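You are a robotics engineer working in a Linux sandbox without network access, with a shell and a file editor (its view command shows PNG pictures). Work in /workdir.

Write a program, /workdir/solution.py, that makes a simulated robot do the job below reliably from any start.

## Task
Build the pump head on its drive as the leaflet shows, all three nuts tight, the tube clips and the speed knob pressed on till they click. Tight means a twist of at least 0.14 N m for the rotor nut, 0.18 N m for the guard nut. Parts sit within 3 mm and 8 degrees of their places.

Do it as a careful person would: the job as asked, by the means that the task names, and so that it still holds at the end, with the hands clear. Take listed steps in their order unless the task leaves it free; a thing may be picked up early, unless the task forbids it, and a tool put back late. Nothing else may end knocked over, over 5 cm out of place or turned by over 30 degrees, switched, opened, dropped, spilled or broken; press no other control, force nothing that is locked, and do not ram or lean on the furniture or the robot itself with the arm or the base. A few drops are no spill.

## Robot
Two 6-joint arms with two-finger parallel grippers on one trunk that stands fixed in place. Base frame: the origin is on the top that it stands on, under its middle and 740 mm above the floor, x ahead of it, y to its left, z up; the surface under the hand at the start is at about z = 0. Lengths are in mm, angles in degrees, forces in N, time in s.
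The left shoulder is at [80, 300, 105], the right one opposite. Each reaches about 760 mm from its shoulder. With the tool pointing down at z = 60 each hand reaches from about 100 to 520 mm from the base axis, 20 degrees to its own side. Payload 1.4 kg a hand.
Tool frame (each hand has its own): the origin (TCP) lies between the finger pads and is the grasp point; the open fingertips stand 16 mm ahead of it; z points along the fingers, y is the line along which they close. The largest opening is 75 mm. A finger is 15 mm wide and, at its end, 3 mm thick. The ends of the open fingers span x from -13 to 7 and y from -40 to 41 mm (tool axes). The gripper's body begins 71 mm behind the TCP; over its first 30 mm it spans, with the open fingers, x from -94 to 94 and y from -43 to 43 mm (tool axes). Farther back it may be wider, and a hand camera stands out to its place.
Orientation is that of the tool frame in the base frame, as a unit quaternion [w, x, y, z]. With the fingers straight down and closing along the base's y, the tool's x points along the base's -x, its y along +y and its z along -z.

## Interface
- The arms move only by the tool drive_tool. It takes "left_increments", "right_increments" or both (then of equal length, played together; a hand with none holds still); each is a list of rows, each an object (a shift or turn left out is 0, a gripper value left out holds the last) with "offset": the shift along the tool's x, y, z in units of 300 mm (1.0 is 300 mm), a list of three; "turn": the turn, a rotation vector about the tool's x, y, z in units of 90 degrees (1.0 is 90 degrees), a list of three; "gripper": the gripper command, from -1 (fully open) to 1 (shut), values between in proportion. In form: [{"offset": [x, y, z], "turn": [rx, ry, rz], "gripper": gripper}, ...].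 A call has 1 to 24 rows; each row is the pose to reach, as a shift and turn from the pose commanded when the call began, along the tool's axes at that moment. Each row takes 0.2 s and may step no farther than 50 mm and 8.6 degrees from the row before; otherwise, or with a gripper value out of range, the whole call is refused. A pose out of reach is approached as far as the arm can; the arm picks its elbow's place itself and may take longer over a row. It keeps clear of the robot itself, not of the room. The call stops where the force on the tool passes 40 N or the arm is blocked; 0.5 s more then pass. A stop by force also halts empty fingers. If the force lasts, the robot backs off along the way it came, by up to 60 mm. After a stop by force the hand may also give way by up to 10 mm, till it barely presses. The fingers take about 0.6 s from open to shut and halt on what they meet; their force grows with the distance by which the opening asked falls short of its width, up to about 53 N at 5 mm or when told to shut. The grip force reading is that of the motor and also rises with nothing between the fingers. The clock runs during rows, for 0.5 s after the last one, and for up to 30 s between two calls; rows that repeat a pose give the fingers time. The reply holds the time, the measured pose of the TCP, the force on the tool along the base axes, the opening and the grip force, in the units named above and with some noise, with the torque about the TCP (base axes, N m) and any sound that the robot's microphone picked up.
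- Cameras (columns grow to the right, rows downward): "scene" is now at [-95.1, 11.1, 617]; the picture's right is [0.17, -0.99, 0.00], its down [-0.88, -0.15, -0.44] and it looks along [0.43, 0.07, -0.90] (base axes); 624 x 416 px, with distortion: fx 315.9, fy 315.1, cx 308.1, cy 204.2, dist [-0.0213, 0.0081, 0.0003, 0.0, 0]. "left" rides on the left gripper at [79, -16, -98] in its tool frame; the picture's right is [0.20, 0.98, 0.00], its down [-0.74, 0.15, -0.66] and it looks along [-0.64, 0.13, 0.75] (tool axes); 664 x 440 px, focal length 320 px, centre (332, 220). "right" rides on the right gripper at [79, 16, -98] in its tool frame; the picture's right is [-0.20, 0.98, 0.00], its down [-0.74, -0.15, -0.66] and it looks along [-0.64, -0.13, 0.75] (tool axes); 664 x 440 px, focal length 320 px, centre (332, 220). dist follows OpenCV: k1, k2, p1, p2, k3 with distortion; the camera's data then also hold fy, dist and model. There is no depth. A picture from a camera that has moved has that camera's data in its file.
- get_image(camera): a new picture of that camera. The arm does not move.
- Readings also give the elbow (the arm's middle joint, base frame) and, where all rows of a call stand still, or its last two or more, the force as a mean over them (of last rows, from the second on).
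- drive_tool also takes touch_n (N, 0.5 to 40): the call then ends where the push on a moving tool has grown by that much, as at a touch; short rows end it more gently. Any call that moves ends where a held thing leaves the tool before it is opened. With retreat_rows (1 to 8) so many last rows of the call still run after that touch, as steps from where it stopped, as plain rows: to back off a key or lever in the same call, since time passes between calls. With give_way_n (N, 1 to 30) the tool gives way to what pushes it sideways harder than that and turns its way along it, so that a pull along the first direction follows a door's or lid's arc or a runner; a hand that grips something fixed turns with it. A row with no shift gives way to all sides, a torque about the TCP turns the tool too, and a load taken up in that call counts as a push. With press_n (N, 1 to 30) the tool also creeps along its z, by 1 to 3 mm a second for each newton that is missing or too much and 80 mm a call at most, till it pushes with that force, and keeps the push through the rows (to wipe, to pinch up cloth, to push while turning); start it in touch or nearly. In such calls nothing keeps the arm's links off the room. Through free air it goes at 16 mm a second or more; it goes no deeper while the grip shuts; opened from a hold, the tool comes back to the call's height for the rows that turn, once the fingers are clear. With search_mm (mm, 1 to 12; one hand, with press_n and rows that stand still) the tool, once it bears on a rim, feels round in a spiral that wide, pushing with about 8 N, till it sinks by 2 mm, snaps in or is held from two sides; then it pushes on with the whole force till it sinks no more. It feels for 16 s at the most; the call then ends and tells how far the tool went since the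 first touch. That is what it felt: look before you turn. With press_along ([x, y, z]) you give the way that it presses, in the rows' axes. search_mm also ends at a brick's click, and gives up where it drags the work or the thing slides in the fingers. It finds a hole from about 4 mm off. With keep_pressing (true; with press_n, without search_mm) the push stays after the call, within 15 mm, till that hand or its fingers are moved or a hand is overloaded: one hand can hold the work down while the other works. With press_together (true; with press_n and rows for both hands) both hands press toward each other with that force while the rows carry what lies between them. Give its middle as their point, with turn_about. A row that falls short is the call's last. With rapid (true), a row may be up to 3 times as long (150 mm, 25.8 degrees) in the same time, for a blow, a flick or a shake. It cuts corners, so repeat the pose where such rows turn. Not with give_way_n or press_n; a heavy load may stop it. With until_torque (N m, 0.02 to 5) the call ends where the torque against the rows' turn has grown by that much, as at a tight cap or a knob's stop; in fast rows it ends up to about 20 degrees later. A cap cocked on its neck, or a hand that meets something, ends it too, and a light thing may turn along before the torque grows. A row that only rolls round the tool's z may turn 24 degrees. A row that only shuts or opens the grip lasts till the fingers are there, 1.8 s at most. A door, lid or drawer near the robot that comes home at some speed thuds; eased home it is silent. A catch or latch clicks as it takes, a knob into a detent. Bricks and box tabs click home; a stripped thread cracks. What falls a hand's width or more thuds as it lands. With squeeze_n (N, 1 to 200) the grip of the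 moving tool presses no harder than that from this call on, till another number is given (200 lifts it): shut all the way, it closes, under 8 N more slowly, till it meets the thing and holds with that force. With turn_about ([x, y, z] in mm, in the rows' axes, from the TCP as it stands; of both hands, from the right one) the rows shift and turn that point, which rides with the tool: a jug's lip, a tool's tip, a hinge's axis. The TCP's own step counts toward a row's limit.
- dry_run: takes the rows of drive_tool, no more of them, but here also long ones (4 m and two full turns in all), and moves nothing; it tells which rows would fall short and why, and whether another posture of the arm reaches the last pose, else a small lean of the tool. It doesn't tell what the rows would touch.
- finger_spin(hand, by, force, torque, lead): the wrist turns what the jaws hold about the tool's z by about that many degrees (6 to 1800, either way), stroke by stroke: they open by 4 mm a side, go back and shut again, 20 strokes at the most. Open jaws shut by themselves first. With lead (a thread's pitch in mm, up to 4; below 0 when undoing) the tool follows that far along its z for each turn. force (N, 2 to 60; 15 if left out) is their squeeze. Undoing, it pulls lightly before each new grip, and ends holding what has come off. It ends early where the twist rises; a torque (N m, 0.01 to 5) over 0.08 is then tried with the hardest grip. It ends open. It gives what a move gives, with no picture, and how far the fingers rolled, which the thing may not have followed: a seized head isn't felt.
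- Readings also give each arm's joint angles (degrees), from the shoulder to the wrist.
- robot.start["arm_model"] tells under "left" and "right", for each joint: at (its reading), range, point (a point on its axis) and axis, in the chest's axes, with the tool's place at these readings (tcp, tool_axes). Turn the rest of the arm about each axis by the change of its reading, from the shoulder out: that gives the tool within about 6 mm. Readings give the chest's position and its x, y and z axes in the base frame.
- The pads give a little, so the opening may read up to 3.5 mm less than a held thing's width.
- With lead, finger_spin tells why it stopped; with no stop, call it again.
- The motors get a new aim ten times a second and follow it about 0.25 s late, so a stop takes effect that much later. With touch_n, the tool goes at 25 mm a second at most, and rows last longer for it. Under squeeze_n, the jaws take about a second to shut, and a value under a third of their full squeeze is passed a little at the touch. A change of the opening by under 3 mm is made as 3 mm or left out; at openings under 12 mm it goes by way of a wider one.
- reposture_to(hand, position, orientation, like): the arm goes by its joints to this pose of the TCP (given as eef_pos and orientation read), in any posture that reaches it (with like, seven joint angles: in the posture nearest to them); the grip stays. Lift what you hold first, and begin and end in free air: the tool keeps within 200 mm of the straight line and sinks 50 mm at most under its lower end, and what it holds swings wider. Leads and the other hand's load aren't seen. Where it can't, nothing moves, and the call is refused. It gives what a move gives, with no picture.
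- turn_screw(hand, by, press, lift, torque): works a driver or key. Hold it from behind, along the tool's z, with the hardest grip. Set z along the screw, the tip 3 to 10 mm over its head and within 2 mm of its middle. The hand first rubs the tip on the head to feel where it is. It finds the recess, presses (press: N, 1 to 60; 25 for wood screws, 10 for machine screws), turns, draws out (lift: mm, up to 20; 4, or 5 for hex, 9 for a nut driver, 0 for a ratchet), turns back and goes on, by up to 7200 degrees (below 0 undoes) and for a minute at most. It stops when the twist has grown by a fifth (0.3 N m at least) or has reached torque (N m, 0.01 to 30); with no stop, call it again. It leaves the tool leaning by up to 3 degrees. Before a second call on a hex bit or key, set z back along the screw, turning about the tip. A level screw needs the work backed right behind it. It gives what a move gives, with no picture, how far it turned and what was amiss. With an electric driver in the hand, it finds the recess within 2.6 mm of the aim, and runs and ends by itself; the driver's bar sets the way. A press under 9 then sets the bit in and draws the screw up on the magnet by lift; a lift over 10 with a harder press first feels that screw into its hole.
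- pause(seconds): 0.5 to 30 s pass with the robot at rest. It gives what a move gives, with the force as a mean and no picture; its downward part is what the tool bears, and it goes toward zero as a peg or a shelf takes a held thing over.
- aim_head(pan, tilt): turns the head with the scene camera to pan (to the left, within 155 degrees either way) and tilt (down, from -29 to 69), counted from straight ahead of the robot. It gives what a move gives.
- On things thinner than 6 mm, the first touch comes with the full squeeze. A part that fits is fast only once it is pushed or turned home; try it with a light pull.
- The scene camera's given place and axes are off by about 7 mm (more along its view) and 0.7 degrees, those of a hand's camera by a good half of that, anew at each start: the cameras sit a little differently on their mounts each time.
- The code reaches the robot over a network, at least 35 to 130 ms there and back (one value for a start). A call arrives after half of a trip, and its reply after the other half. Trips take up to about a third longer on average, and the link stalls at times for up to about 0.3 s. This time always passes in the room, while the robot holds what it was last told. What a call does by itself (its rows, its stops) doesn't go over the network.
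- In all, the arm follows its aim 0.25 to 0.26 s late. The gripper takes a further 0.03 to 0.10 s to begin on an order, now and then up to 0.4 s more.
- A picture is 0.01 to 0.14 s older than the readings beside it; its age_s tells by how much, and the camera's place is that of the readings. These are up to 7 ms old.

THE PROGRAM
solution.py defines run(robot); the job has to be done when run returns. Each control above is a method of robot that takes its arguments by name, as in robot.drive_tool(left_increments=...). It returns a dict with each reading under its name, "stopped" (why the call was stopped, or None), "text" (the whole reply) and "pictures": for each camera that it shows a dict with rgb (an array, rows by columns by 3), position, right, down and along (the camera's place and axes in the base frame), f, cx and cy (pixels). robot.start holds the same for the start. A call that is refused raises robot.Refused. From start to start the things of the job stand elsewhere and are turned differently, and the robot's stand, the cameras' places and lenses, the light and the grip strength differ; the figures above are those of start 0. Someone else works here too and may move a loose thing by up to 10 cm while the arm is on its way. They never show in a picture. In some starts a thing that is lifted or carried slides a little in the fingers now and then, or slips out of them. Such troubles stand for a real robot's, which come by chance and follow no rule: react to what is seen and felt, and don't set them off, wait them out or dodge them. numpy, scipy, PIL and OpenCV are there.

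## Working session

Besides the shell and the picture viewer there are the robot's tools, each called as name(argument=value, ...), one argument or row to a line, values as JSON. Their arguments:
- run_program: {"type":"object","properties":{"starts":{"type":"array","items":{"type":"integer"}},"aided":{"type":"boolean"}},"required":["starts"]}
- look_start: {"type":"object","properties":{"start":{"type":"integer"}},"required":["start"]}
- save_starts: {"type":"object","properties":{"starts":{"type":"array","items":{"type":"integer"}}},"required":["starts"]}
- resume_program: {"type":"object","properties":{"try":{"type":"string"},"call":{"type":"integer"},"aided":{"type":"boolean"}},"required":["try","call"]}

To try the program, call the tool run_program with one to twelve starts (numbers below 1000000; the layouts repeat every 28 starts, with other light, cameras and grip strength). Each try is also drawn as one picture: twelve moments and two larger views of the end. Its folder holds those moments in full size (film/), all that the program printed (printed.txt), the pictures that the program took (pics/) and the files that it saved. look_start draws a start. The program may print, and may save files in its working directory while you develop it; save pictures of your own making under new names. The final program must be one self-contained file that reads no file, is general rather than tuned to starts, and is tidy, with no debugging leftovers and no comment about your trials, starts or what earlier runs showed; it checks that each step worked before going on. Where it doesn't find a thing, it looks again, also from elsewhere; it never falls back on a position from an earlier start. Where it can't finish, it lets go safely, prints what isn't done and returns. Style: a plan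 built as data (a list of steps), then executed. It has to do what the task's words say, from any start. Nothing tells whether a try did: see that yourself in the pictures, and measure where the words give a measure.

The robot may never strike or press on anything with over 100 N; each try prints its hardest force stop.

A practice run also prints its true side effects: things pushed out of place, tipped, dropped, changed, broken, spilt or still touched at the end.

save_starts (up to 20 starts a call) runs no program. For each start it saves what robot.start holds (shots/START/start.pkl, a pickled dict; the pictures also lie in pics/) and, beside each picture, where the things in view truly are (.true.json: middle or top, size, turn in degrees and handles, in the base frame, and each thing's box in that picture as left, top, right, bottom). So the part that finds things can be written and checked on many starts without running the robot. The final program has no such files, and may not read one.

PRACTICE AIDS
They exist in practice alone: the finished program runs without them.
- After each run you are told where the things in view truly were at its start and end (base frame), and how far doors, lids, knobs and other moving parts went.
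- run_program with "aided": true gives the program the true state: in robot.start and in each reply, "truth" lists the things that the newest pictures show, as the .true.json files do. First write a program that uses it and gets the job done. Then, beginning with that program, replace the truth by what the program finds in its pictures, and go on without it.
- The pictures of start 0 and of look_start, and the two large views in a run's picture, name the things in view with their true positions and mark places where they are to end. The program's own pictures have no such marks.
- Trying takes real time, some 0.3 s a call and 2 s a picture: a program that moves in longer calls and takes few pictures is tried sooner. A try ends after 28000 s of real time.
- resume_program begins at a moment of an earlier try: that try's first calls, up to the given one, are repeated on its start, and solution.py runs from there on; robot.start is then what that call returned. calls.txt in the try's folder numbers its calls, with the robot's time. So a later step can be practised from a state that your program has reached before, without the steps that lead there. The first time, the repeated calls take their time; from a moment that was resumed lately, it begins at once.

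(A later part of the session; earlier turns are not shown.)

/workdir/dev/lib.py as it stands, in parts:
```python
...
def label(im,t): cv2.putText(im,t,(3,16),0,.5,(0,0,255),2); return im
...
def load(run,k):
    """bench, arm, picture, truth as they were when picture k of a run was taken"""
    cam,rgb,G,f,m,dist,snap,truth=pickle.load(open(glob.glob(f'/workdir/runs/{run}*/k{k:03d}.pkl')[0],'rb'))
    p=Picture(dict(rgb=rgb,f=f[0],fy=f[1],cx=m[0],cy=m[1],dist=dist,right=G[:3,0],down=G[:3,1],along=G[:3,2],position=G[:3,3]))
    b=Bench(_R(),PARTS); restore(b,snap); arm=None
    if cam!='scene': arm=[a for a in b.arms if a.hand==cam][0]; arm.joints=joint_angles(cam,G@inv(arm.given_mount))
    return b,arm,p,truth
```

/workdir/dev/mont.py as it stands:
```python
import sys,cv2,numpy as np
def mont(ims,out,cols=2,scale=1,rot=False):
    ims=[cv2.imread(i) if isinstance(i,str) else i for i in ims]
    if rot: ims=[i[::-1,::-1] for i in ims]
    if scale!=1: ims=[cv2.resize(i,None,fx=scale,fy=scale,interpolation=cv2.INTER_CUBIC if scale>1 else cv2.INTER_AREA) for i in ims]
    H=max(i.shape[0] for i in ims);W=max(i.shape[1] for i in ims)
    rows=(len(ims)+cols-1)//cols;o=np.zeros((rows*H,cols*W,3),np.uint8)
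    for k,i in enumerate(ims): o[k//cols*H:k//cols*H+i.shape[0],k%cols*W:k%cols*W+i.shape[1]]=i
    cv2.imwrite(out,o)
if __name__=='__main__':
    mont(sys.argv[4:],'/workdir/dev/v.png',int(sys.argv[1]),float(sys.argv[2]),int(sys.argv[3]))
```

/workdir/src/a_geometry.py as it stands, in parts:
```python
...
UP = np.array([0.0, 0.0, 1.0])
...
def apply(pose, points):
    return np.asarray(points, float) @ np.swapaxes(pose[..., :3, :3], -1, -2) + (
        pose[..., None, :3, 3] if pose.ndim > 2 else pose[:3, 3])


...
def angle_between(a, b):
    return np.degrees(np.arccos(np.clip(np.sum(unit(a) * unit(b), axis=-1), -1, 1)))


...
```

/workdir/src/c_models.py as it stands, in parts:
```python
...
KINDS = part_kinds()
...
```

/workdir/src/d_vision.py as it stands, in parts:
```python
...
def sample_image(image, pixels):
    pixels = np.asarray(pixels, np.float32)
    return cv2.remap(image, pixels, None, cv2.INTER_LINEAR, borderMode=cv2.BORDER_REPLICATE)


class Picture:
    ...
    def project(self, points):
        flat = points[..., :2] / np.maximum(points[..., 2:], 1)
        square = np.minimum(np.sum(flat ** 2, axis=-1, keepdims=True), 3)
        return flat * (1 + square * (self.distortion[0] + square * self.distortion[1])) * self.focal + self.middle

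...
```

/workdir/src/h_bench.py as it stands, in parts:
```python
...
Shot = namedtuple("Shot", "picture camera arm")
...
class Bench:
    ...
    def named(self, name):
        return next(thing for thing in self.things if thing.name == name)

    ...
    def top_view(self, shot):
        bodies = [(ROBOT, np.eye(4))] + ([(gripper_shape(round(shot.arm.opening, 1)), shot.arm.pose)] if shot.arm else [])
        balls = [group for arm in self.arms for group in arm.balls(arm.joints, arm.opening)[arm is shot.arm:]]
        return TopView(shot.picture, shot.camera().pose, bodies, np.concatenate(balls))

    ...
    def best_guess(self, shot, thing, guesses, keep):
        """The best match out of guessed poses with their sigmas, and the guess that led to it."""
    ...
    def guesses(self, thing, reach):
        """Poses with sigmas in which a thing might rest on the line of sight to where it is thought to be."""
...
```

```bash
cd /workdir/runs; grep -v "   see" 012_start93/notes.txt | grep -E "sweep|HEIGHT|placed|Setback|line " | cut -c1-170; echo; for s in 98 99 100; do echo == $s; grep -v "   see\|search" 012_start$s/notes.txt | sed -n '3,200p' | cut -c1-210 | grep -v "miss\|CHECK"; done
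```

```text
[103 t143 p24] placed dict_values([True, True]) [-0.03  0.11 -0.34 -0.12  0.12 -0.02]
[144 t192 p33] placed dict_values([True, True]) [ 0.11  0.12 -0.27 -0.11 -0.08 -0.46]
  File "solution.py", line 2131, in run
  File "solution.py", line 2193, in main
  File "solution.py", line 2138, in xscrew
  File "solution.py", line 1880, in let_go
  File "solution.py", line 1189, in slide
  File "solution.py", line 1185, in line_rows
    raise Setback("a straight move is out of the arm's reach")
<run_path>.Setback: a straight move is out of the arm's reach

== 98
[40 t64 p13]    identify knob False (0.7, 1.0) black [ 332.1 -367.8    9.8] tilt 0.0
[43 t68 p14]    identify knob False (0.64, 1.0) black [ 332.1 -367.8    9.8] tilt 0.0
[49 t78 p16]    identify knob False (0.24, 1.0) None [ 392.4 -153.7    9.8] tilt 0.0
[53 t85 p17]    identify knob False (0.38, 0.89) None [ 392.4 -153.7    9.8] tilt 0.0
[59 t96 p19]    identify knob False (0.2, 1.0) None [187.3  30.2   9.8] tilt 0.0
[62 t98 p20]    identify knob False (0.36, 0.87) None [187.3  30.2   9.8] tilt 0.0
[68 t109 p22]    identify knob False (0.34, 0.48) None [176.4 -52.7  27.9] tilt 0.0
[71 t114 p23]    identify knob False (0.28, 0.54) None [176.4 -52.7  27.9] tilt 0.0
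[77 t124 p25]    identify knob False (0.5, 0.88) blue [485.8 292.4   9.8] tilt 0.0
[80 t126 p26]    identify knob False (0.49, 0.96) blue [485.8 292.4   9.8] tilt 0.0
[80 t126 p26] SETBACK the knob was not found
[85 t135 p27]    identify blue clip True (0.61, 1.0) blue [ 419.1 -157.1    7.6] tilt 91.0
[85 t135 p27]    identify roller 1 False (0.46, 0.45) None [ 485.8 -147.7    8.6] tilt 0.0
[85 t135 p27] leg right (20, (0, 0, 20), -60, 6) 76.6 7 0 [103.5  -83.01   7.8 ]
[93 t148 p28] grasp [ 0.29  0.07  0.44  0.07 -0.05  0.12] [1.0, 0.4, 0.4]
[100 t158 p29] set down 0 [ 0.47 -0.17 -0.15  0.15  0.19  0.29] [0.4, 0.3, 1.7]
[105 t162 p30]    identify blue clip True (0.69, 1.0) blue [111.8 -96.2   7.7] tilt 91.0
[105 t162 p30]    identify guard nut 1 False (0.0, 0.03) None [ 205.4 -144.7    8. ] tilt 0.0
[105 t162 p30] leg right (20, (0, 0, 20), 60, 6) 40.6 7 0 [314.08  33.23  56.31]
[111 t174 p31] SETBACK the blue clip has moved
[114 t178 p32]    identify red clip True (0.61, 1.0) red [ 482.1 -389.1    7.6] tilt 91.0
[114 t178 p32]    identify guard nut 2 True (0.74, 1.0) black [ 536.5 -314.2    7.9] tilt 1.0
[114 t178 p32] leg right (20, (0, 0, 20), 100, 2) 71.7 7 0 [ 98.01 109.5    7.8 ]
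[121 t191 p33] grasp [ 0.47 -0.93 -0.76  0.05  0.15  0.22] [-0.2, 0.6, 0.3]
[129 t204 p34] set down 0 [-0.8   0.39 -0.06 -0.11  0.11 -0.07] [0.6, -0.2, 0.7]
[134 t208 p35]    identify red clip True (0.6, 1.0) red [111.7 117.3   7.7] tilt 90.0
[134 t208 p35]    identify rotor nut False (0.52, 0.46) None [202.7  76.   26.1] tilt 0.0
[134 t208 p35] leg left (20, (0, 0, 20), 70, 6) 41.1 7 0 [314.29 -18.65  56.3 ]
[143 t222 p36] grasp [ 0.47  0.03  0.55 -0.16 -0.15  0.25] [-0.6, 0.7, 0.0]
[158 t243 p40] down [ 0.18  1.08 -1.09  0.67 -0.4   0.12] [0.2, 1.0, 2.1]
[159 t246 p40] wiggled [ 0.07  1.36 -6.42  0.57  0.    0.13] [0.8, -0.6, 0.6]
[159 t246 p40] engaged [0.07 1.36 2.58 0.57 0.   0.13] F [0.8, -0.6, 0.6] M [-0.03, -0.02, 0.02] dq [-0.02 -0.   -0.1   0.71 -0.52  0.52] o 19.5
[161 t250 p40] time: 250.2
left_eef_pos: [293.8, -34.3, 92.5]
left_orientation: [0.595, -0.026, 0.803, -0.01]
left_force: [-0.7, 1.5, 4.1]
left_mean force: [-1.87, 0.86, 3.83]
left_wrist_torque: [0.03, 0.01, -0.03]
left_opening: 19.1
left_finger_force: 52.2
left_joint angles: [75.3, 12.9, 0.0, 119.7, 9.3, 158.2, 52.5]
left_elbow: [80.0, 223.9, 362.0]
right_eef_pos: [173.7, -437.3, 191.7]
right_orientation: [0.306, 0.405, 0.849, -0.145]
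right_force: [-0.1, 0.9, -0.3]
right_mean force: [0.3, 0.2, 0.24]
right_wrist_torque: [0.03, 0.02, -0.03]
right_opening: 74.5
right_finger_force: 0.0
right_joint angles: [-50.1, -44.8, 0.0, 122.0, 63.3, 90.5, 0.8]
right_elbow: [-47.1, -173.0, 292.1]
left joints allow a turn 
[161 t250 p40] press 5 [-0.24  2.49  2.12  1.75 -0.32  0.56] F [-0.7, 1.5, 4.1] M [0.03, 0.01, -0.03] dq [ 0.2  -0.28 -0.86  2.49 -1.76  0.68] o 19.1
[162 t253 p40] time: 252.8
left_eef_pos: [293.1, -34.8, 90.7]
left_orientation: [0.608, -0.031, 0.793, -0.01]
left_force: [-5.8, 2.6, 9.1]
left_mean force: [-5.03, 2.49, 7.64]
left_wrist_torque: [0.05, 0.12, -0.02]
left_opening: 19.1
left_finger_force: 52.3
left_joint angles: [76.0, 13.5, 0.0, 120.8, 6.3, 160.3, 52.1]
left_elbow: [80.0, 221.1, 362.0]
right_eef_pos: [173.7, -437.3, 191.7]
right_orientation: [0.306, 0.405, 0.849, -0.145]
right_force: [0.7, 0.1, 0.4]
right_mean force: [0.64, 0.1, 0.1]
right_wrist_torque: [-0.01, 0.0, -0.03]
right_opening: 74.5
right_finger_force: 0.0
right_joint angles: [-50.1, -44.8, 0.0, 122.0, 63.3, 90.5, 0.8]
right_elbow: [-47.1, -173.0, 292.1]
left joints allow a turn ab
[162 t253 p40] press 10 [ 0.53  2.89  0.9   3.68 -0.63  0.96] F [-5.8, 2.6, 9.1] M [0.05, 0.12, -0.02] dq [ 0.83 -0.96 -2.    5.61 -3.83  1.25] o 19.1
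[163 t255 p40] time: 255.4
left_eef_pos: [292.3, -34.8, 89.7]
left_orientation: [0.618, -0.03, 0.785, -0.007]
left_force: [-8.0, 5.2, 12.9]
left_mean force: [-8.33, 4.72, 12.64]
left_wrist_torque: [0.15, 0.32, -0.33]
left_opening: 19.1
left_finger_force: 52.1
left_joint angles: [76.4, 14.1, 0.0, 121.7, 3.5, 161.9, 50.6]
left_elbow: [80.2, 218.0, 361.0]
right_eef_pos: [173.7, -437.3, 191.6]
right_orientation: [0.306, 0.405, 0.849, -0.145]
right_force: [-0.2, 1.0, 0.2]
right_mean force: [0.14, 0.09, 0.14]
right_wrist_torque: [-0.02, 0.02, -0.01]
right_opening: 74.5
right_finger_force: 0.0
right_joint angles: [-50.1, -44.9, 0.0, 122.0, 63.3, 90.5, 0.8]
right_elbow: [-47.1, -173.0, 292.1]
left joints allow a t
[163 t255 p40] press 15 [ 0.58  2.95  0.41  5.19 -0.28  1.01] F [-8.0, 5.2, 12.9] M [0.15, 0.32, -0.33] dq [ 1.33 -1.45 -2.94  8.36 -5.41  2.66] o 19.1
[164 t258 p40] time: 258.0
left_eef_pos: [292.6, -35.1, 88.2]
left_orientation: [0.635, -0.042, 0.771, -0.006]
left_force: [-9.7, 7.0, 17.6]
left_mean force: [-11.44, 6.19, 17.2]
left_wrist_torque: [0.2, 0.35, -0.41]
left_opening: 19.2
left_finger_force: 52.0
left_joint angles: [77.1, 15.3, 0.0, 122.6, -0.3, 164.9, 50.2]
left_elbow: [80.0, 213.0, 360.2]
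right_eef_pos: [173.7, -437.3, 191.6]
right_orientation: [0.305, 0.405, 0.85, -0.145]
right_force: [0.9, 0.2, 1.2]
right_mean force: [0.13, 0.16, 0.17]
right_wrist_torque: [-0.03, 0.0, -0.03]
right_opening: 74.5
right_finger_force: 0.1
right_joint angles: [-50.1, -44.9, 0.0, 122.0, 63.3, 90.5, 0.8]
right_elbow: [-47.1, -173.0, 292.1]
left joints allow a tur
[164 t258 p40] press 20 [ 1.23  4.64 -0.17  7.79 -0.96  2.12] F [-9.7, 7.0, 17.6] M [0.2, 0.35, -0.41] dq [ 1.93 -2.67 -3.97 12.42 -8.31  3.22] o 19.2
[165 t261 p40] time: 260.6
left_eef_pos: [292.8, -35.2, 87.6]
left_orientation: [0.642, -0.046, 0.765, -0.005]
left_force: [-13.8, 9.6, 24.1]
left_mean force: [-14.37, 9.23, 23.65]
left_wrist_torque: [0.06, 2.01, -0.48]
left_opening: 19.3
left_finger_force: 51.9
left_joint angles: [77.3, 15.9, 0.0, 123.0, -2.1, 166.1, 49.8]
left_elbow: [80.0, 209.9, 359.0]
right_eef_pos: [173.7, -437.3, 191.6]
right_orientation: [0.305, 0.405, 0.85, -0.145]
right_force: [-0.3, -0.4, -0.1]
right_mean force: [0.16, 0.16, 0.05]
right_wrist_torque: [0.02, 0.04, 0.0]
right_opening: 74.5
right_finger_force: 0.0
right_joint angles: [-50.1, -44.9, 0.0, 122.0, 63.3, 90.5, 0.7]
right_elbow: [-47.1, -173.0, 292.1]
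left joints allow a
[165 t261 p40] press 25 [ 1.47  5.42 -0.35  8.88 -1.12  2.52] F [-13.8, 9.6, 24.1] M [0.06, 2.01, -0.48] dq [ 2.14 -3.21 -4.45 14.51 -9.49  3.91] o 19.3
[166 t263 p40] time: 263.2
left_eef_pos: [292.5, -34.9, 84.0]
left_orientation: [0.641, -0.044, 0.766, -0.003]
left_force: [-16.1, 12.4, 30.3]
left_mean force: [-15.87, 12.33, 29.01]
left_wrist_torque: [-0.08, 3.22, -0.36]
left_opening: 19.3
left_finger_force: 51.6
left_joint angles: [77.3, 16.3, 0.0, 123.4, -2.8, 166.0, 49.5]
left_elbow: [80.8, 208.0, 357.9]
right_eef_pos: [173.7, -437.3, 191.6]
right_orientation: [0.305, 0.405, 0.85, -0.145]
right_force: [-0.3, 0.1, 1.4]
right_mean force: [0.29, -0.05, 0.08]
right_wrist_torque: [-0.02, -0.03, -0.06]
right_opening: 74.5
right_finger_force: 0.1
right_joint angles: [-50.1, -44.9, 0.0, 122.0, 63.3, 90.5, 0.7]
right_elbow: [-47.1, -173.0, 292.1]
left joints a
[166 t263 p40] press 30 [ 0.99  5.07 -3.94  8.71 -0.81  2.48] F [-16.1, 12.4, 30.3] M [-0.08, 3.22, -0.36] dq [ 2.16 -3.66 -4.58 14.54 -9.41  3.69] o 19.3
[167 t263 p41] [([312.0, -26.0, 73.0], 91.0, 5)]
[167 t263 p41] looked [ 0.99  4.96 -4.23  8.86 -0.7   2.39] F [-16.1, 12.4, 30.3] M [-0.08, 3.22, -0.36] dq [ 0.04 -0.09 -0.13  0.46 -0.11  0.35] o 19.3
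[168 t264 p41] eased [ 1.01  4.92 -3.94  8.74 -0.81  2.43] F [-15.7, 11.5, 28.9] M [-0.06, 3.1, -0.34] dq [-0.04  0.09  0.13 -0.46  0.11 -0.35] o 19.3
[171 t267 p42] [([313.0, -26.0, 73.0], 89.0, 0)] [-0.1   4.06  2.15  7.97  0.74 -0.09]
[171 t267 p42] RSS 348
[171 t267 p42] END cpu 41
== 99
[39 t56 p13]    identify knob False (0.31, 0.73) None [271.7 337.7   9.8] tilt 0.0
[42 t59 p14]    identify knob False (0.48, 0.65) blue [271.7 337.7   9.8] tilt 0.0
[48 t67 p16]    identify knob False (0.36, 0.86) None [ 281.3 -209.3   23.8] tilt 0.0
[51 t70 p17]    identify knob False (0.35, 0.94) None [ 281.3 -209.3   23.8] tilt 0.0
[57 t79 p19]    identify knob False (0.33, 1.0) None [ 275.4 -109.1   23.8] tilt 0.0
[60 t83 p20]    identify knob False (0.3, 0.93) None [ 275.4 -109.1   23.8] tilt 0.0
[66 t92 p22]    identify knob False (0.24, 1.0) None [ 278.3 -162.1   23.8] tilt 0.0
[69 t94 p23]    identify knob False (0.28, 0.68) None [ 278.3 -162.1   23.8] tilt 0.0
[75 t103 p25]    identify knob False (0.37, 1.0) None [317.  410.    9.8] tilt 0.0
[78 t107 p26]    identify knob False (0.54, 0.56) blue [317.  410.    9.8] tilt 0.0
[78 t107 p26] SETBACK the knob was not found
[83 t113 p27]    identify blue clip True (0.76, 1.0) blue [ 540.6 -187.6    7.6] tilt 91.0
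[83 t113 p27]    identify roller 1 False (0.79, 0.43) None [ 467.7 -289.4    8.6] tilt 0.0
[83 t113 p27] leg right (20, (0, 0, 20), 120, 6) 75.7 7 0 [149.01 -40.5    7.8 ]
[91 t126 p28] grasp [-2.65  2.16 -1.81 -0.45 -0.73  0.48] [2.8, 1.3, 0.0]
[98 t136 p29] set down 0 [-0.66  1.17  1.08 -0.01 -0.1   0.39] [-0.4, -0.2, 1.7]
[103 t142 p30]    identify blue clip True (0.77, 1.0) blue [161.2 -45.9   7.6] tilt 91.0
[103 t142 p30]    identify plate False None None [120.9  76.4   4. ] tilt 0.0
[103 t142 p30]    identify red clip True (0.85, 0.79) red [105.  -19.4   7.6] tilt 93.0
[103 t142 p30]    identify guard nut 2 True (0.84, 1.0) black [224.5 -88.4   8.1] tilt 1.0
[103 t142 p30] leg right (20, (0, 0, 20), 70, 6) 42.0 7 0 [332.32 141.67  56.31]
[110 t148 p31] grasp [ 0.02  0.13 -0.22 -0.18  0.08  0.22] [-0.5, 0.4, -0.5]
[128 t175 p35] down [-0.42  1.4  -0.15  0.8   0.64 -0.1 ] [-0.4, 1.4, 1.2]
[129 t178 p35] wiggled [ 0.05  2.08 -6.28  0.6   0.2  -0.13] [0.9, -1.6, -0.4]
[129 t178 p35] engaged [ 0.05  2.08  2.72  0.6   0.2  -0.13] F [0.9, -1.6, -0.4] M [0.01, 0.03, 0.02] dq [ 0.07  0.23 -0.44  0.73  0.57 -0.3 ] o 19.6
[131 t179 p35] cmd 0 [-0.61  1.25  3.35  0.75  0.31 -0.08] F [-0.6, -3.4, 0.1] M [0.03, 0.04, 0.04] dq [-0.04  0.21 -0.11  0.45  0.72 -0.18] o 19.0
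[132 t180 p35] cmd -4 [-0.59  1.84  2.54  0.74  0.41 -0.01] F [-0.9, 0.8, 1.2] M [-0.03, 0.05, 0.0] dq [ 0.03  0.58 -0.1   0.53  0.67 -0.57] o 19.0
[133 t182 p35] cmd -8 [-0.32  2.67  2.31  1.12  0.84 -0.15] F [-1.6, 2.0, 2.3] M [0.01, 0.05, 0.01] dq [ 0.05  1.05 -0.36  0.69  1.02 -0.47] o 19.0
[134 t183 p35] cmd -12 [-0.6   2.01  2.14  1.13  0.69 -0.13] F [-0.6, -2.1, 2.4] M [0.0, 0.02, -0.03] dq [-0.04  0.89  0.83 -0.64  1.07 -0.31] o 19.0
[135 t184 p35] cmd -16 [-0.38  2.34  2.34  1.42  0.94 -0.25] F [-0.5, 0.2, 2.2] M [0.0, 0.04, 0.04] dq [-0.06  1.19  1.06 -1.09  1.37 -0.09] o 19.0
[136 t185 p35] cmd -20 [ 0.2   2.66  1.92  1.85  0.83 -0.21] F [-1.8, 1.0, 3.0] M [-0.04, 0.05, 0.04] dq [-0.12  1.52  0.98 -1.16  1.79 -0.37] o 19.0
[137 t186 p35] cmd -24 [ 0.34  2.76  1.51  2.43  0.74 -0.17] F [-2.3, -1.1, 4.6] M [-0.02, 0.07, -0.03] dq [-0.24  1.74  1.04 -1.26  2.38 -0.59] o 19.0
[138 t187 p35] cmd -28 [ 0.26  2.95  1.72  2.84  0.79 -0.16] F [-2.4, -0.4, 5.8] M [-0.06, 0.13, -0.05] dq [-0.31  2.01  1.23 -1.49  2.79 -0.75] o 19.0
[139 t189 p35] cmd -32 [ 0.42  2.99  1.42  3.5   0.77 -0.21] F [-2.5, -0.9, 5.9] M [-0.01, 0.06, -0.05] dq [-0.46  2.16  1.38 -1.8   3.48 -0.7 ] o 19.0
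[140 t190 p35] cmd -36 [ 0.55  2.72  0.91  3.97  0.82 -0.21] F [-2.5, -1.8, 7.0] M [-0.01, 0.09, -0.07] dq [-0.6   2.44  1.37 -1.98  3.96 -0.7 ] o 19.0
[141 t191 p35] cmd -40 [ 0.59  2.79  0.59  4.29  0.85 -0.2 ] F [-4.1, -0.3, 8.2] M [0.01, 0.33, -0.12] dq [-0.66  2.72  1.49 -2.22  4.28 -0.8 ] o 19.0
[142 t192 p35] cmd -44 [ 0.49  2.47  0.43  4.53  0.88 -0.2 ] F [-4.5, -1.0, 9.1] M [0.02, 0.36, -0.11] dq [-0.75  2.93  1.82 -2.77  4.54 -0.75] o 19.0
[143 t192 p36] [([331.0, 143.0, 73.0], 80.0, 6)]
[143 t192 p36] looked [ 0.06  2.89  2.35  4.7   0.95 -0.21] F [-4.5, -1.0, 9.1] M [0.02, 0.36, -0.11] dq [-0.68  2.8   1.89 -2.9   4.65 -0.66] o 19.0
[144 t195 p36] eased [-1.09  2.71  5.49  4.66  1.36 -0.32] F [-0.2, 0.5, 0.6] M [-0.04, 0.05, 0.04] dq [-0.02 -0.07  0.91 -0.84 -0.03  0.44] o 19.0
[147 t198 p37] [([332.0, 143.0, 73.0], 78.0, 0)] [-0.09  2.3   2.04  2.95  0.13 -1.44]
[152 t206 p38]    identify red clip True (0.76, 1.0) red [104.  -19.2   7.7] tilt 91.0
[152 t206 p38]    identify plate False (0.9, 0.5) None [120.7  76.4   4. ] tilt 0.0
[152 t206 p38] leg right (20, (0, 0, 20), 60, 6) 40.6 7 0 [322.54  90.52  56.3 ]
[164 t224 p39] grasp [-0.38  0.12 -0.47 -0.04 -0.06  0.14] [1.0, 0.7, 0.2]
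[175 t239 p42] down [-0.25  0.57 -4.34  0.25  0.46 -0.3 ] [0.3, -1.2, -0.6]
[175 t239 p42] engaged [-0.25  0.57  4.66  0.25  0.46 -0.3 ] F [0.3, -1.2, -0.6] M [0.0, 0.0, -0.02] dq [-0.01  0.18  0.41 -0.54  0.24  0.5 ] o 19.6
[177 t241 p42] cmd 0 [-0.46  1.35  3.46  0.26  0.51 -0.14] F [0.0, -0.2, -0.2] M [-0.01, 0.0, -0.02] dq [ 0.1   0.36  0.02  0.16  0.18 -0.  ] o 19.2
[178 t242 p42] cmd -4 [-0.64  1.42  2.34  0.34  0.63 -0.07] F [-1.5, 1.0, 2.5] M [0.0, 0.1, 0.02] dq [ 0.08  0.61  0.21 -0.03  0.24 -0.14] o 19.2
[179 t243 p42] cmd -8 [-0.4   1.84  2.06  0.67  0.56 -0.13] F [-0.5, 0.7, 2.9] M [0.0, 0.06, 0.03] dq [ 0.04  0.71  0.72 -0.71  0.58 -0.08] o 19.2
[180 t244 p42] cmd -12 [-0.47  1.91  1.95  0.76  0.62  0.04] F [-1.1, -0.2, 3.0] M [-0.01, 0.1, -0.05] dq [ 0.03  1.11  0.89 -0.89  0.63 -0.43] o 19.2
[181 t246 p42] cmd -16 [-0.55  1.81  1.99  1.13  0.98 -0.03] F [-1.5, 0.4, 5.3] M [-0.01, 0.1, 0.01] dq [-0.09  1.52  0.92 -1.11  0.98 -0.22] o 19.2
[182 t247 p42] cmd -20 [-0.51  1.71  1.72  1.54  0.93 -0.09] F [-1.8, 0.1, 4.8] M [0.02, 0.05, -0.04] dq [-0.23  1.61  1.41 -1.85  1.43 -0.03] o 19.2
[183 t248 p42] cmd -24 [-0.46  1.72  1.52  2.22  0.8   0.07] F [-2.2, -0.1, 5.0] M [-0.03, 0.11, -0.02] dq [-0.44  1.88  1.46 -1.98  2.12 -0.29] o 19.2
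[184 t249 p42] cmd -28 [-0.55  1.78  1.38  2.38  0.7   0.28] F [-3.0, -1.2, 7.0] M [-0.04, 0.09, -0.06] dq [-0.48  2.22  1.68 -2.23  2.25 -0.72] o 19.2
[185 t250 p42] cmd -32 [-0.41  1.78  1.24  2.72  0.81  0.19] F [-4.8, -0.9, 7.3] M [-0.06, 0.14, -0.08] dq [-0.58  2.47  1.96 -2.8   2.61 -0.51] o 19.2
[186 t252 p42] cmd -36 [-0.52  1.92  0.83  3.68  0.92  0.22] F [-5.0, 0.2, 8.1] M [-0.01, 0.21, -0.18] dq [-0.86  2.78  1.72 -2.64  3.58 -0.5 ] o 19.2
[187 t253 p42] cmd -40 [-0.58  1.99  0.54  4.01  1.13  0.19] F [-6.5, -2.6, 10.1] M [-0.03, 0.19, -0.22] dq [-0.94  3.16  1.76 -2.84  3.9  -0.45] o 19.2
[188 t254 p42] cmd -44 [-0.5   1.56  0.1   4.17  1.04  0.13] F [-5.4, -1.1, 10.5] M [-0.03, 0.23, -0.2] dq [-1.04  3.26  2.35 -3.85  4.11 -0.17] o 19.2
[189 t254 p43] [([322.0, 92.0, 73.0], 80.0, 6)]
[189 t254 p43] looked [-0.4   1.96  1.83  4.44  1.2   0.08] F [-5.4, -1.1, 10.5] M [-0.03, 0.23, -0.2] dq [-1.    3.41  1.99 -3.56  4.21 -0.25] o 19.2
[190 t257 p43] eased [-1.53  1.45  4.99  4.51  1.79  0.06] F [-0.5, -0.2, 0.6] M [0.0, 0.05, -0.01] dq [-0.09  0.34  0.11 -0.02  0.03  0.18] o 19.2
[193 t260 p44] [([323.0, 92.0, 73.0], 79.0, 0)] [ 0.15  1.84  2.86  5.84 -0.95 -0.76]
[193 t260 p44] RSS 361
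[193 t260 p44] END cpu 38
== 100
[40 t66 p13]    identify knob False (0.71, 0.68) black [ 416.9 -338.9   23.8] tilt 0.0
[43 t72 p14]    identify knob False (0.67, 0.85) black [ 416.9 -338.9   23.8] tilt 0.0
[49 t83 p16]    identify knob False (0.3, 0.43) None [410.4 195.9   9.8] tilt 0.0
[52 t86 p17]    identify knob False (0.54, 0.48) None [410.4 195.9   9.8] tilt 0.0
[58 t96 p19]    identify knob False (0.3, 0.82) None [ 347.1 -168.8    9.8] tilt 0.0
[62 t104 p20]    identify knob False (0.41, 0.97) None [ 347.1 -168.8    9.8] tilt 0.0
[68 t111 p22]    identify knob False (0.21, 0.88) None [ 269.5 -283.    23.8] tilt 0.0
[71 t115 p23]    identify knob False (0.3, 0.58) None [ 269.5 -283.    23.8] tilt 0.0
[77 t126 p25]    identify knob False (0.37, 0.51) None [ 431.6 -206.3   23.8] tilt 0.0
[80 t130 p26]    identify knob False (0.34, 0.75) None [ 431.6 -206.3   23.8] tilt 0.0
[80 t130 p26] SETBACK the knob was not found
[83 t132 p27]    identify blue clip True (0.71, 1.0) blue [ 370.5 -177.     7.7] tilt 90.0
[83 t132 p27]    identify roller 4 False (0.46, 0.12) None [ 313.7 -265.3   22.6] tilt 0.0
[83 t132 p27] leg right (20, (0, 0, 20), -60, 6) 74.2 7 0 [ 98.01 -70.5    7.8 ]
[91 t147 p28] grasp [-0.36 -0.11  0.21  0.07 -0.12  0.08] [-0.3, 0.3, 0.2]
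[98 t158 p29] set down 0 [ 1.02  1.22 -0.4   0.18 -0.21  0.02] [0.8, 0.5, 4.0]
[103 t162 p30]    identify blue clip True (0.7, 1.0) blue [110.1 -78.3   7.5] tilt 91.0
[103 t162 p30]    identify roller 1 True (0.75, 1.0) white [152.8   3.1   8.9] tilt 1.0
[103 t162 p30]    identify roller 3 False None None [ 157.2 -177.8    8.6] tilt 0.0
[103 t162 p30] leg right (20, (0, 0, 20), 60, 6) 40.9 7 0 [308.04  18.64  56.31]
[111 t174 p31] grasp [ 0.34 -0.09  0.03  0.1   0.01  0.29] [-0.6, -0.8, -0.1]
[126 t194 p35] down [ 0.41  0.61 -1.44  0.32  0.05 -0.23] [-2.5, -1.0, 3.2]
[127 t197 p35] wiggled [ 0.37  0.7  -1.49  0.8  -0.2  -0.23] [-3.3, -0.4, 3.5]
[138 t213 p37] down [ 0.07  0.06 -2.09  0.48  0.   -0.28] [-2.8, -0.3, 4.3]
[139 t216 p37] wiggled [-0.03 -0.27 -2.78  0.74 -0.04 -0.44] [-3.1, 0.4, 2.4]
[149 t230 p39] down [-1.01  2.47 -1.28  0.73  0.1  -0.15] [-2.7, -0.8, 3.4]
[150 t233 p39] wiggled [-1.27  2.64 -1.13  0.99  0.44 -0.48] [-0.6, -1.5, 1.8]
[160 t246 p41] down [ 0.03 -0.89 -6.44 -0.1   0.14 -0.32] [-1.6, -1.9, 1.9]
[160 t246 p41] engaged [ 0.03 -0.89  2.56 -0.1   0.14 -0.32] F [-1.6, -1.9, 1.9] M [0.02, 0.11, -0.06] dq [ 0.06 -0.03  0.54 -0.82  0.    0.49] o 19.2
[162 t250 p41] time: 249.7
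left_eef_pos: [176.1, 436.0, 192.5]
left_orientation: [0.31, -0.396, 0.852, 0.146]
left_force: [0.3, -0.2, 0.1]
left_mean force: [0.17, 0.07, 0.06]
left_wrist_torque: [-0.02, 0.04, 0.02]
left_opening: 75.2
left_finger_force: 0.0
left_joint angles: [-49.1, -45.2, 0.0, 122.1, 63.0, 90.6, 0.5]
left_elbow: [-49.9, 173.9, 290.9]
right_eef_pos: [301.6, 25.5, 91.8]
right_orientation: [0.519, -0.033, 0.854, -0.026]
right_force: [-2.2, 0.1, 3.7]
right_mean force: [-3.72, -0.2, 4.48]
right_wrist_torque: [-0.06, 0.15, -0.06]
right_opening: 19.2
right_finger_force: 50.2
right_joint angles: [71.0, 12.4, 0.0, 112.8, 23.4, 147.4, 49.1]
right_elbow: [84.9, -226.9, 363.0]
right joints allow a tur
[162 t250 p41] press 5 [ 0.18 -0.57  1.79  0.41  0.19 -0.13] F [-2.2, 0.1, 3.7] M [-0.06, 0.15, -0.06] dq [-0.06  0.12 -0.25  0.46  0.37 -0.03] o 19.2
[163 t252 p41] time: 252.2
left_eef_pos: [176.1, 436.0, 192.5]
left_orientation: [0.31, -0.396, 0.852, 0.146]
left_force: [-0.7, -0.9, -0.3]
left_mean force: [0.16, -0.01, -0.02]
left_wrist_torque: [-0.01, -0.01, -0.02]
left_opening: 75.2
left_finger_force: 0.1
left_joint angles: [-49.1, -45.2, 0.0, 122.1, 63.0, 90.6, 0.5]
left_elbow: [-49.9, 173.9, 290.9]
right_eef_pos: [300.8, 25.9, 90.4]
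right_orientation: [0.529, -0.031, 0.847, -0.026]
right_force: [-5.9, -2.8, 8.9]
right_mean force: [-6.59, -1.9, 8.42]
right_wrist_torque: [-0.03, 0.32, -0.16]
right_opening: 19.2
right_finger_force: 50.1
right_joint angles: [71.5, 12.5, 0.0, 114.0, 21.5, 148.9, 48.9]
right_elbow: [84.2, -227.0, 362.9]
right joints allo
[163 t252 p41] press 10 [-0.27 -0.56  0.68  1.82  0.32 -0.26] F [-5.9, -2.8, 8.9] M [-0.03, 0.32, -0.16] dq [-0.64  0.01 -1.34  2.34  1.84 -0.15] o 19.2
[164 t255 p41] time: 254.8
left_eef_pos: [176.1, 436.0, 192.5]
left_orientation: [0.31, -0.396, 0.852, 0.146]
left_force: [0.2, 0.1, 0.4]
left_mean force: [-0.04, -0.07, -0.09]
left_wrist_torque: [-0.02, -0.04, 0.0]
left_opening: 75.2
left_finger_force: 0.1
left_joint angles: [-49.1, -45.2, 0.0, 122.1, 63.0, 90.6, 0.5]
left_elbow: [-49.9, 173.9, 290.9]
right_eef_pos: [300.5, 26.3, 89.1]
right_orientation: [0.543, -0.033, 0.839, -0.026]
right_force: [-9.5, -4.1, 10.8]
right_mean force: [-9.68, -3.43, 12.3]
right_wrist_torque: [-0.07, 0.3, -0.1]
right_opening: 19.2
right_finger_force: 50.1
right_joint angles: [72.1, 12.6, 0.0, 115.5, 18.3, 150.6, 47.7]
right_elbow: [84.2, -226.2, 362.8]
right joints allow a 
[164 t255 p41] press 15 [-0.73  0.18 -0.16  3.69  0.23  0.05] F [-9.5, -4.1, 10.8] M [-0.07, 0.3, -0.1] dq [-1.24  0.03 -3.02  5.65  3.51 -1.5 ] o 19.2
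[165 t257 p41] REPLY drive_tool {'heard': 'snap'}
[165 t257 p41] time: 257.3
left_eef_pos: [176.1, 436.0, 192.5]
left_orientation: [0.31, -0.396, 0.852, 0.146]
left_force: [-0.4, -0.9, 0.0]
left_mean force: [0.12, 0.03, 0.06]
left_wrist_torque: [-0.01, -0.02, -0.01]
left_opening: 75.2
left_finger_force: 0.1
left_joint angles: [-49.1, -45.2, 0.0, 122.1, 63.0, 90.6, 0.5]
left_elbow: [-49.9, 173.9, 290.9]
right_eef_pos: [302.4, 26.5, 85.6]
right_orientation: [0.563, -0.026, 0.825, -0.03]
right_force: [-14.9, -7.1, 17.4]
right_mean force: [-13.87, -5.48, 17.05]
right_wrist_torque: [0.03, 0.19, -0.07]
right_opening: 19.2
right_finger_force: 50.4
right_joint angles: [72.7, 13.5, 0.0, 117.2, 14.1, 153.6, 47.0]
right_elbow: [84.3, -222.0, 362.0]
right joints allo
[165 t257 p41] press 20 [-0.8   3.76 -2.92  6.54  0.29 -0.72] F [-14.9, -7.1, 17.4] M [0.03, 0.19, -0.07] dq [-1.84 -0.91 -4.71  9.87  6.51 -2.25] o 19.2
[166 t260 p41] time: 259.9
left_eef_pos: [176.1, 436.0, 192.5]
left_orientation: [0.31, -0.396, 0.852, 0.146]
left_force: [0.1, 0.4, 0.4]
left_mean force: [0.12, 0.08, -0.01]
left_wrist_torque: [-0.03, 0.02, 0.0]
left_opening: 75.2
left_finger_force: 0.1
left_joint angles: [-49.1, -45.2, 0.0, 122.1, 63.0, 90.6, 0.5]
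left_elbow: [-49.9, 173.9, 290.9]
right_eef_pos: [302.4, 26.7, 82.1]
right_orientation: [0.581, -0.021, 0.813, -0.036]
right_force: [-18.0, -8.2, 22.7]
right_mean force: [-18.43, -7.7, 21.78]
right_wrist_torque: [-0.09, 0.18, 0.08]
right_opening: 19.2
right_finger_force: 49.6
right_joint angles: [73.5, 14.6, 0.0, 118.6, 10.5, 156.4, 46.3]
right_elbow: [84.9, -216.9, 360.8]
right joints allow a 
[166 t260 p41] press 25 [-0.69  5.23 -5.76  9.07  0.03 -1.44] F [-18.0, -8.2, 22.7] M [-0.09, 0.18, 0.08] dq [-2.62 -2.04 -5.93 13.15  9.42 -2.7 ] o 19.2
[167 t262 p41] time: 262.5
left_eef_pos: [176.1, 436.0, 192.5]
left_orientation: [0.31, -0.396, 0.852, 0.146]
left_force: [1.0, -0.2, -1.1]
left_mean force: [0.11, -0.3, 0.08]
left_wrist_torque: [-0.01, -0.02, 0.01]
left_opening: 75.2
left_finger_force: 0.0
left_joint angles: [-49.1, -45.2, 0.0, 122.1, 63.0, 90.6, 0.5]
left_elbow: [-49.9, 173.9, 290.9]
right_eef_pos: [303.4, 27.0, 78.9]
right_orientation: [0.604, -0.013, 0.795, -0.044]
right_force: [-23.0, -11.0, 27.0]
right_mean force: [-23.33, -10.29, 26.23]
right_wrist_torque: [-0.06, 0.05, 0.31]
right_opening: 19.2
right_finger_force: 49.9
right_joint angles: [74.3, 16.2, 0.0, 119.8, 6.0, 160.3, 45.3]
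right_elbow: [85.2, -210.2, 359.1]
right joints all
[167 t262 p41] press 30 [-0.61  8.18 -7.92 12.5  -0.25 -2.52] F [-23.0, -11.0, 27.0] M [-0.06, 0.05, 0.31] dq [-3.43 -3.65 -7.32 17.99 13.25 -3.91] o 19.2
[168 t262 p42] [([313.0, 26.0, 72.0], 90.0, 0)]
[168 t262 p42] looked [-0.9   3.32 -6.18  3.97  0.02 -1.92] F [-23.0, -11.0, 27.0] M [-0.06, 0.05, 0.31] dq [-0.01  0.19 -0.17  0.32 -0.11 -0.33] o 19.2
[169 t263 p42] eased [-0.65  3.58 -6.76  4.07 -0.11 -2.16] F [-21.1, -11.0, 26.8] M [-0.06, 0.03, 0.35] dq [-0.02 -0.28  0.23 -0.38  0.26  0.35] o 19.2
[170 t264 p42] REPLY drive_tool {'stopped': 'stopped in row 1 (right hand): the force on the tool passed its limit at 40 N (the readings are from after the stop); the commanded pose is now the measured one', 's
[171 t266 p42] REPLY drive_tool {'stops so far': '1, the hardest at 40 N'}
[172 t266 p43] [([314.0, 26.0, 72.0], 90.0, 0)] [ 0.25  2.86 -0.49  4.79 -0.84 -0.57]
[174 t272 p43] REPLY drive_tool {'stops so far': '1, the hardest at 40 N'}
[175 t272 p43] REPLY drive_tool {'stops so far': '1, the hardest at 40 N'}
[176 t272 p44]    identify red clip True (0.69, 1.0) red [ 165.7 -248.5    7.7] tilt 89.0
[176 t272 p44]    identify roller 2 True (0.75, 0.82) white [ 226.7 -299.6    8.6] tilt 1.0
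[176 t272 p44]    identify roller 3 True (0.77, 1.0) white [ 153.2 -175.9    8.9] tilt 0.0
[176 t272 p44] leg right (20, (0, 0, 20), -80, 2) 72.0 7 0 [ 98.01 -70.5    7.8 ]
[178 t279 p44] REPLY drive_tool {'stops so far': '1, the hardest at 40 N'}
[180 t281 p44] REPLY drive_tool {'stops so far': '1, the hardest at 40 N'}
[181 t283 p44] REPLY drive_tool {'stops so far': '1, the hardest at 40 N'}
[183 t285 p45] REPLY drive_tool {'stops so far': '1, the hardest at 40 N'}
[184 t286 p45] REPLY drive_tool {'stops so far': '1, the hardest at 40 N'}
[184 t286 p45] grasp [-0.44 -0.03 -0.5   0.06 -0.04  0.21] [-0.6, 0.2, 0.5]
[185 t287 p45] REPLY drive_tool {'stops so far': '1, the hardest at 40 N'}
[186 t288 p45] REPLY drive_tool {'stops so far': '1, the hardest at 40 N'}
[189 t294 p46] REPLY drive_tool {'stops so far': '1, the hardest at 40 N'}
[190 t296 p46] REPLY drive_tool {'stops so far': '1, the hardest at 40 N'}
[191 t298 p46] REPLY drive_tool {'stops so far': '1, the hardest at 40 N'}
[192 t300 p46] REPLY drive_tool {'stops so far': '1, the hardest at 40 N'}
[193 t301 p46] REPLY drive_tool {'stops so far': '1, the hardest at 40 N'}
[193 t301 p46] set down 0 [-0.74  0.63  0.37  0.03 -0.27 -0.01] [-0.5, -0.6, 3.0]
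[194 t302 p46] REPLY drive_tool {'stops so far': '1, the hardest at 40 N'}
[195 t303 p46] REPLY drive_tool {'stops so far': '1, the hardest at 40 N'}
[197 t304 p46] REPLY drive_tool {'stops so far': '1, the hardest at 40 N'}
[198 t304 p47]    identify red clip True (0.7, 1.0) red [110.7 -78.2   7.8] tilt 91.0
[198 t304 p47] leg right (20, (0, 0, 20), 60, 6) 40.6 7 0 [307.4  -33.44  56.3 ]
[200 t310 p47] REPLY drive_tool {'stops so far': '1, the hardest at 40 N'}
[201 t312 p47] REPLY drive_tool {'stops so far': '1, the hardest at 40 N'}
```

```bash
cd /workdir/dev
cat > t_dark.py <<'E'
from lib import *
ims=[]
for run,k,name,pos in [('012_start98',13,'knob',0),('012_start98',14,'knob',0),('012_start100',13,'knob',0),('012_start100',14,'knob',0),('012_start98',32,'guard nut 2',0),('012_start99',30,'guard nut 2',0),('012_start93',34,'guard nut 1',0)]:
    b,arm,p,T=load(run,k); th=b.named(name); shot=Shot(p,arm.camera,arm); out=[]
    for kn in ('knob','black nut'):
        th.kind=KINDS[kn]; c=th.centre; th.shape=th.kind.shape
        m,g=b.best_guess(shot,th,list(b.guesses(th,6)),8); v=b.top_view(shot)
        sh=np.random.default_rng(0).dirichlet(np.full(len(th.shape.corners),3/len(th.shape.corners)),150)
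        t=sample_image(v.tints,p.project(apply(m.pose,sh@th.shape.corners))[None])[0]
        out.append(f'{kn} q{m.quality:.2f} tilt{angle_between((v.eye@m.pose)[:3,2],UP):.0f} {np.median(t,axis=0)}')
        if kn=='knob':
            q=p.project(apply(m.pose,th.shape.centre)).astype(int); ims.append(label(cv2.resize(cv2.getRectSubPix((255*(p.rgb[:,:,::-1]/255)**.7).astype('u1'),(90,90),(int(q[0]),int(q[1])))[::-1,::-1],(250,250),interpolation=cv2.INTER_CUBIC),name))
    print(run,k,name,*out)
top=np.concatenate(ims[:4],1); bot=np.concatenate(ims[4:]+[ims[0]*0],1)
sc=[cv2.imread(f'../runs/012_start{s}/o012.jpg')[200:680,130:1130] for s in (98,)]
cv2.imwrite('v.png',np.concatenate([top,bot]+sc))
E
python t_dark.py
```

```text
012_start98 13 knob knob q0.71 tilt1 [-0.79 -0.06 -0.01] black nut q0.50 tilt1 [-0.8  -0.07 -0.01]
012_start98 14 knob knob q0.81 tilt1 [-0.78 -0.03 -0.01] black nut q0.58 tilt0 [-0.76 -0.02 -0.01]
012_start100 13 knob knob q0.69 tilt1 [-0.61 -0.05 -0.01] black nut q0.63 tilt36 [-0.61 -0.05 -0.01]
012_start100 14 knob knob q0.67 tilt0 [-0.72 -0.08 -0.01] black nut q0.56 tilt1 [-0.71 -0.08 -0.01]
012_start98 32 guard nut 2 knob q0.60 tilt179 [-0.8  -0.08  0.  ] black nut q0.74 tilt1 [-0.79 -0.08  0.  ]
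012_start99 30 guard nut 2 knob q0.65 tilt179 [-0.77 -0.11 -0.01] black nut q0.85 tilt1 [-0.75 -0.12 -0.  ]
012_start93 34 guard nut 1 knob q0.67 tilt180 [-0.99 -0.07 -0.01] black nut q0.82 tilt0 [-0.98 -0.07 -0.01]
```

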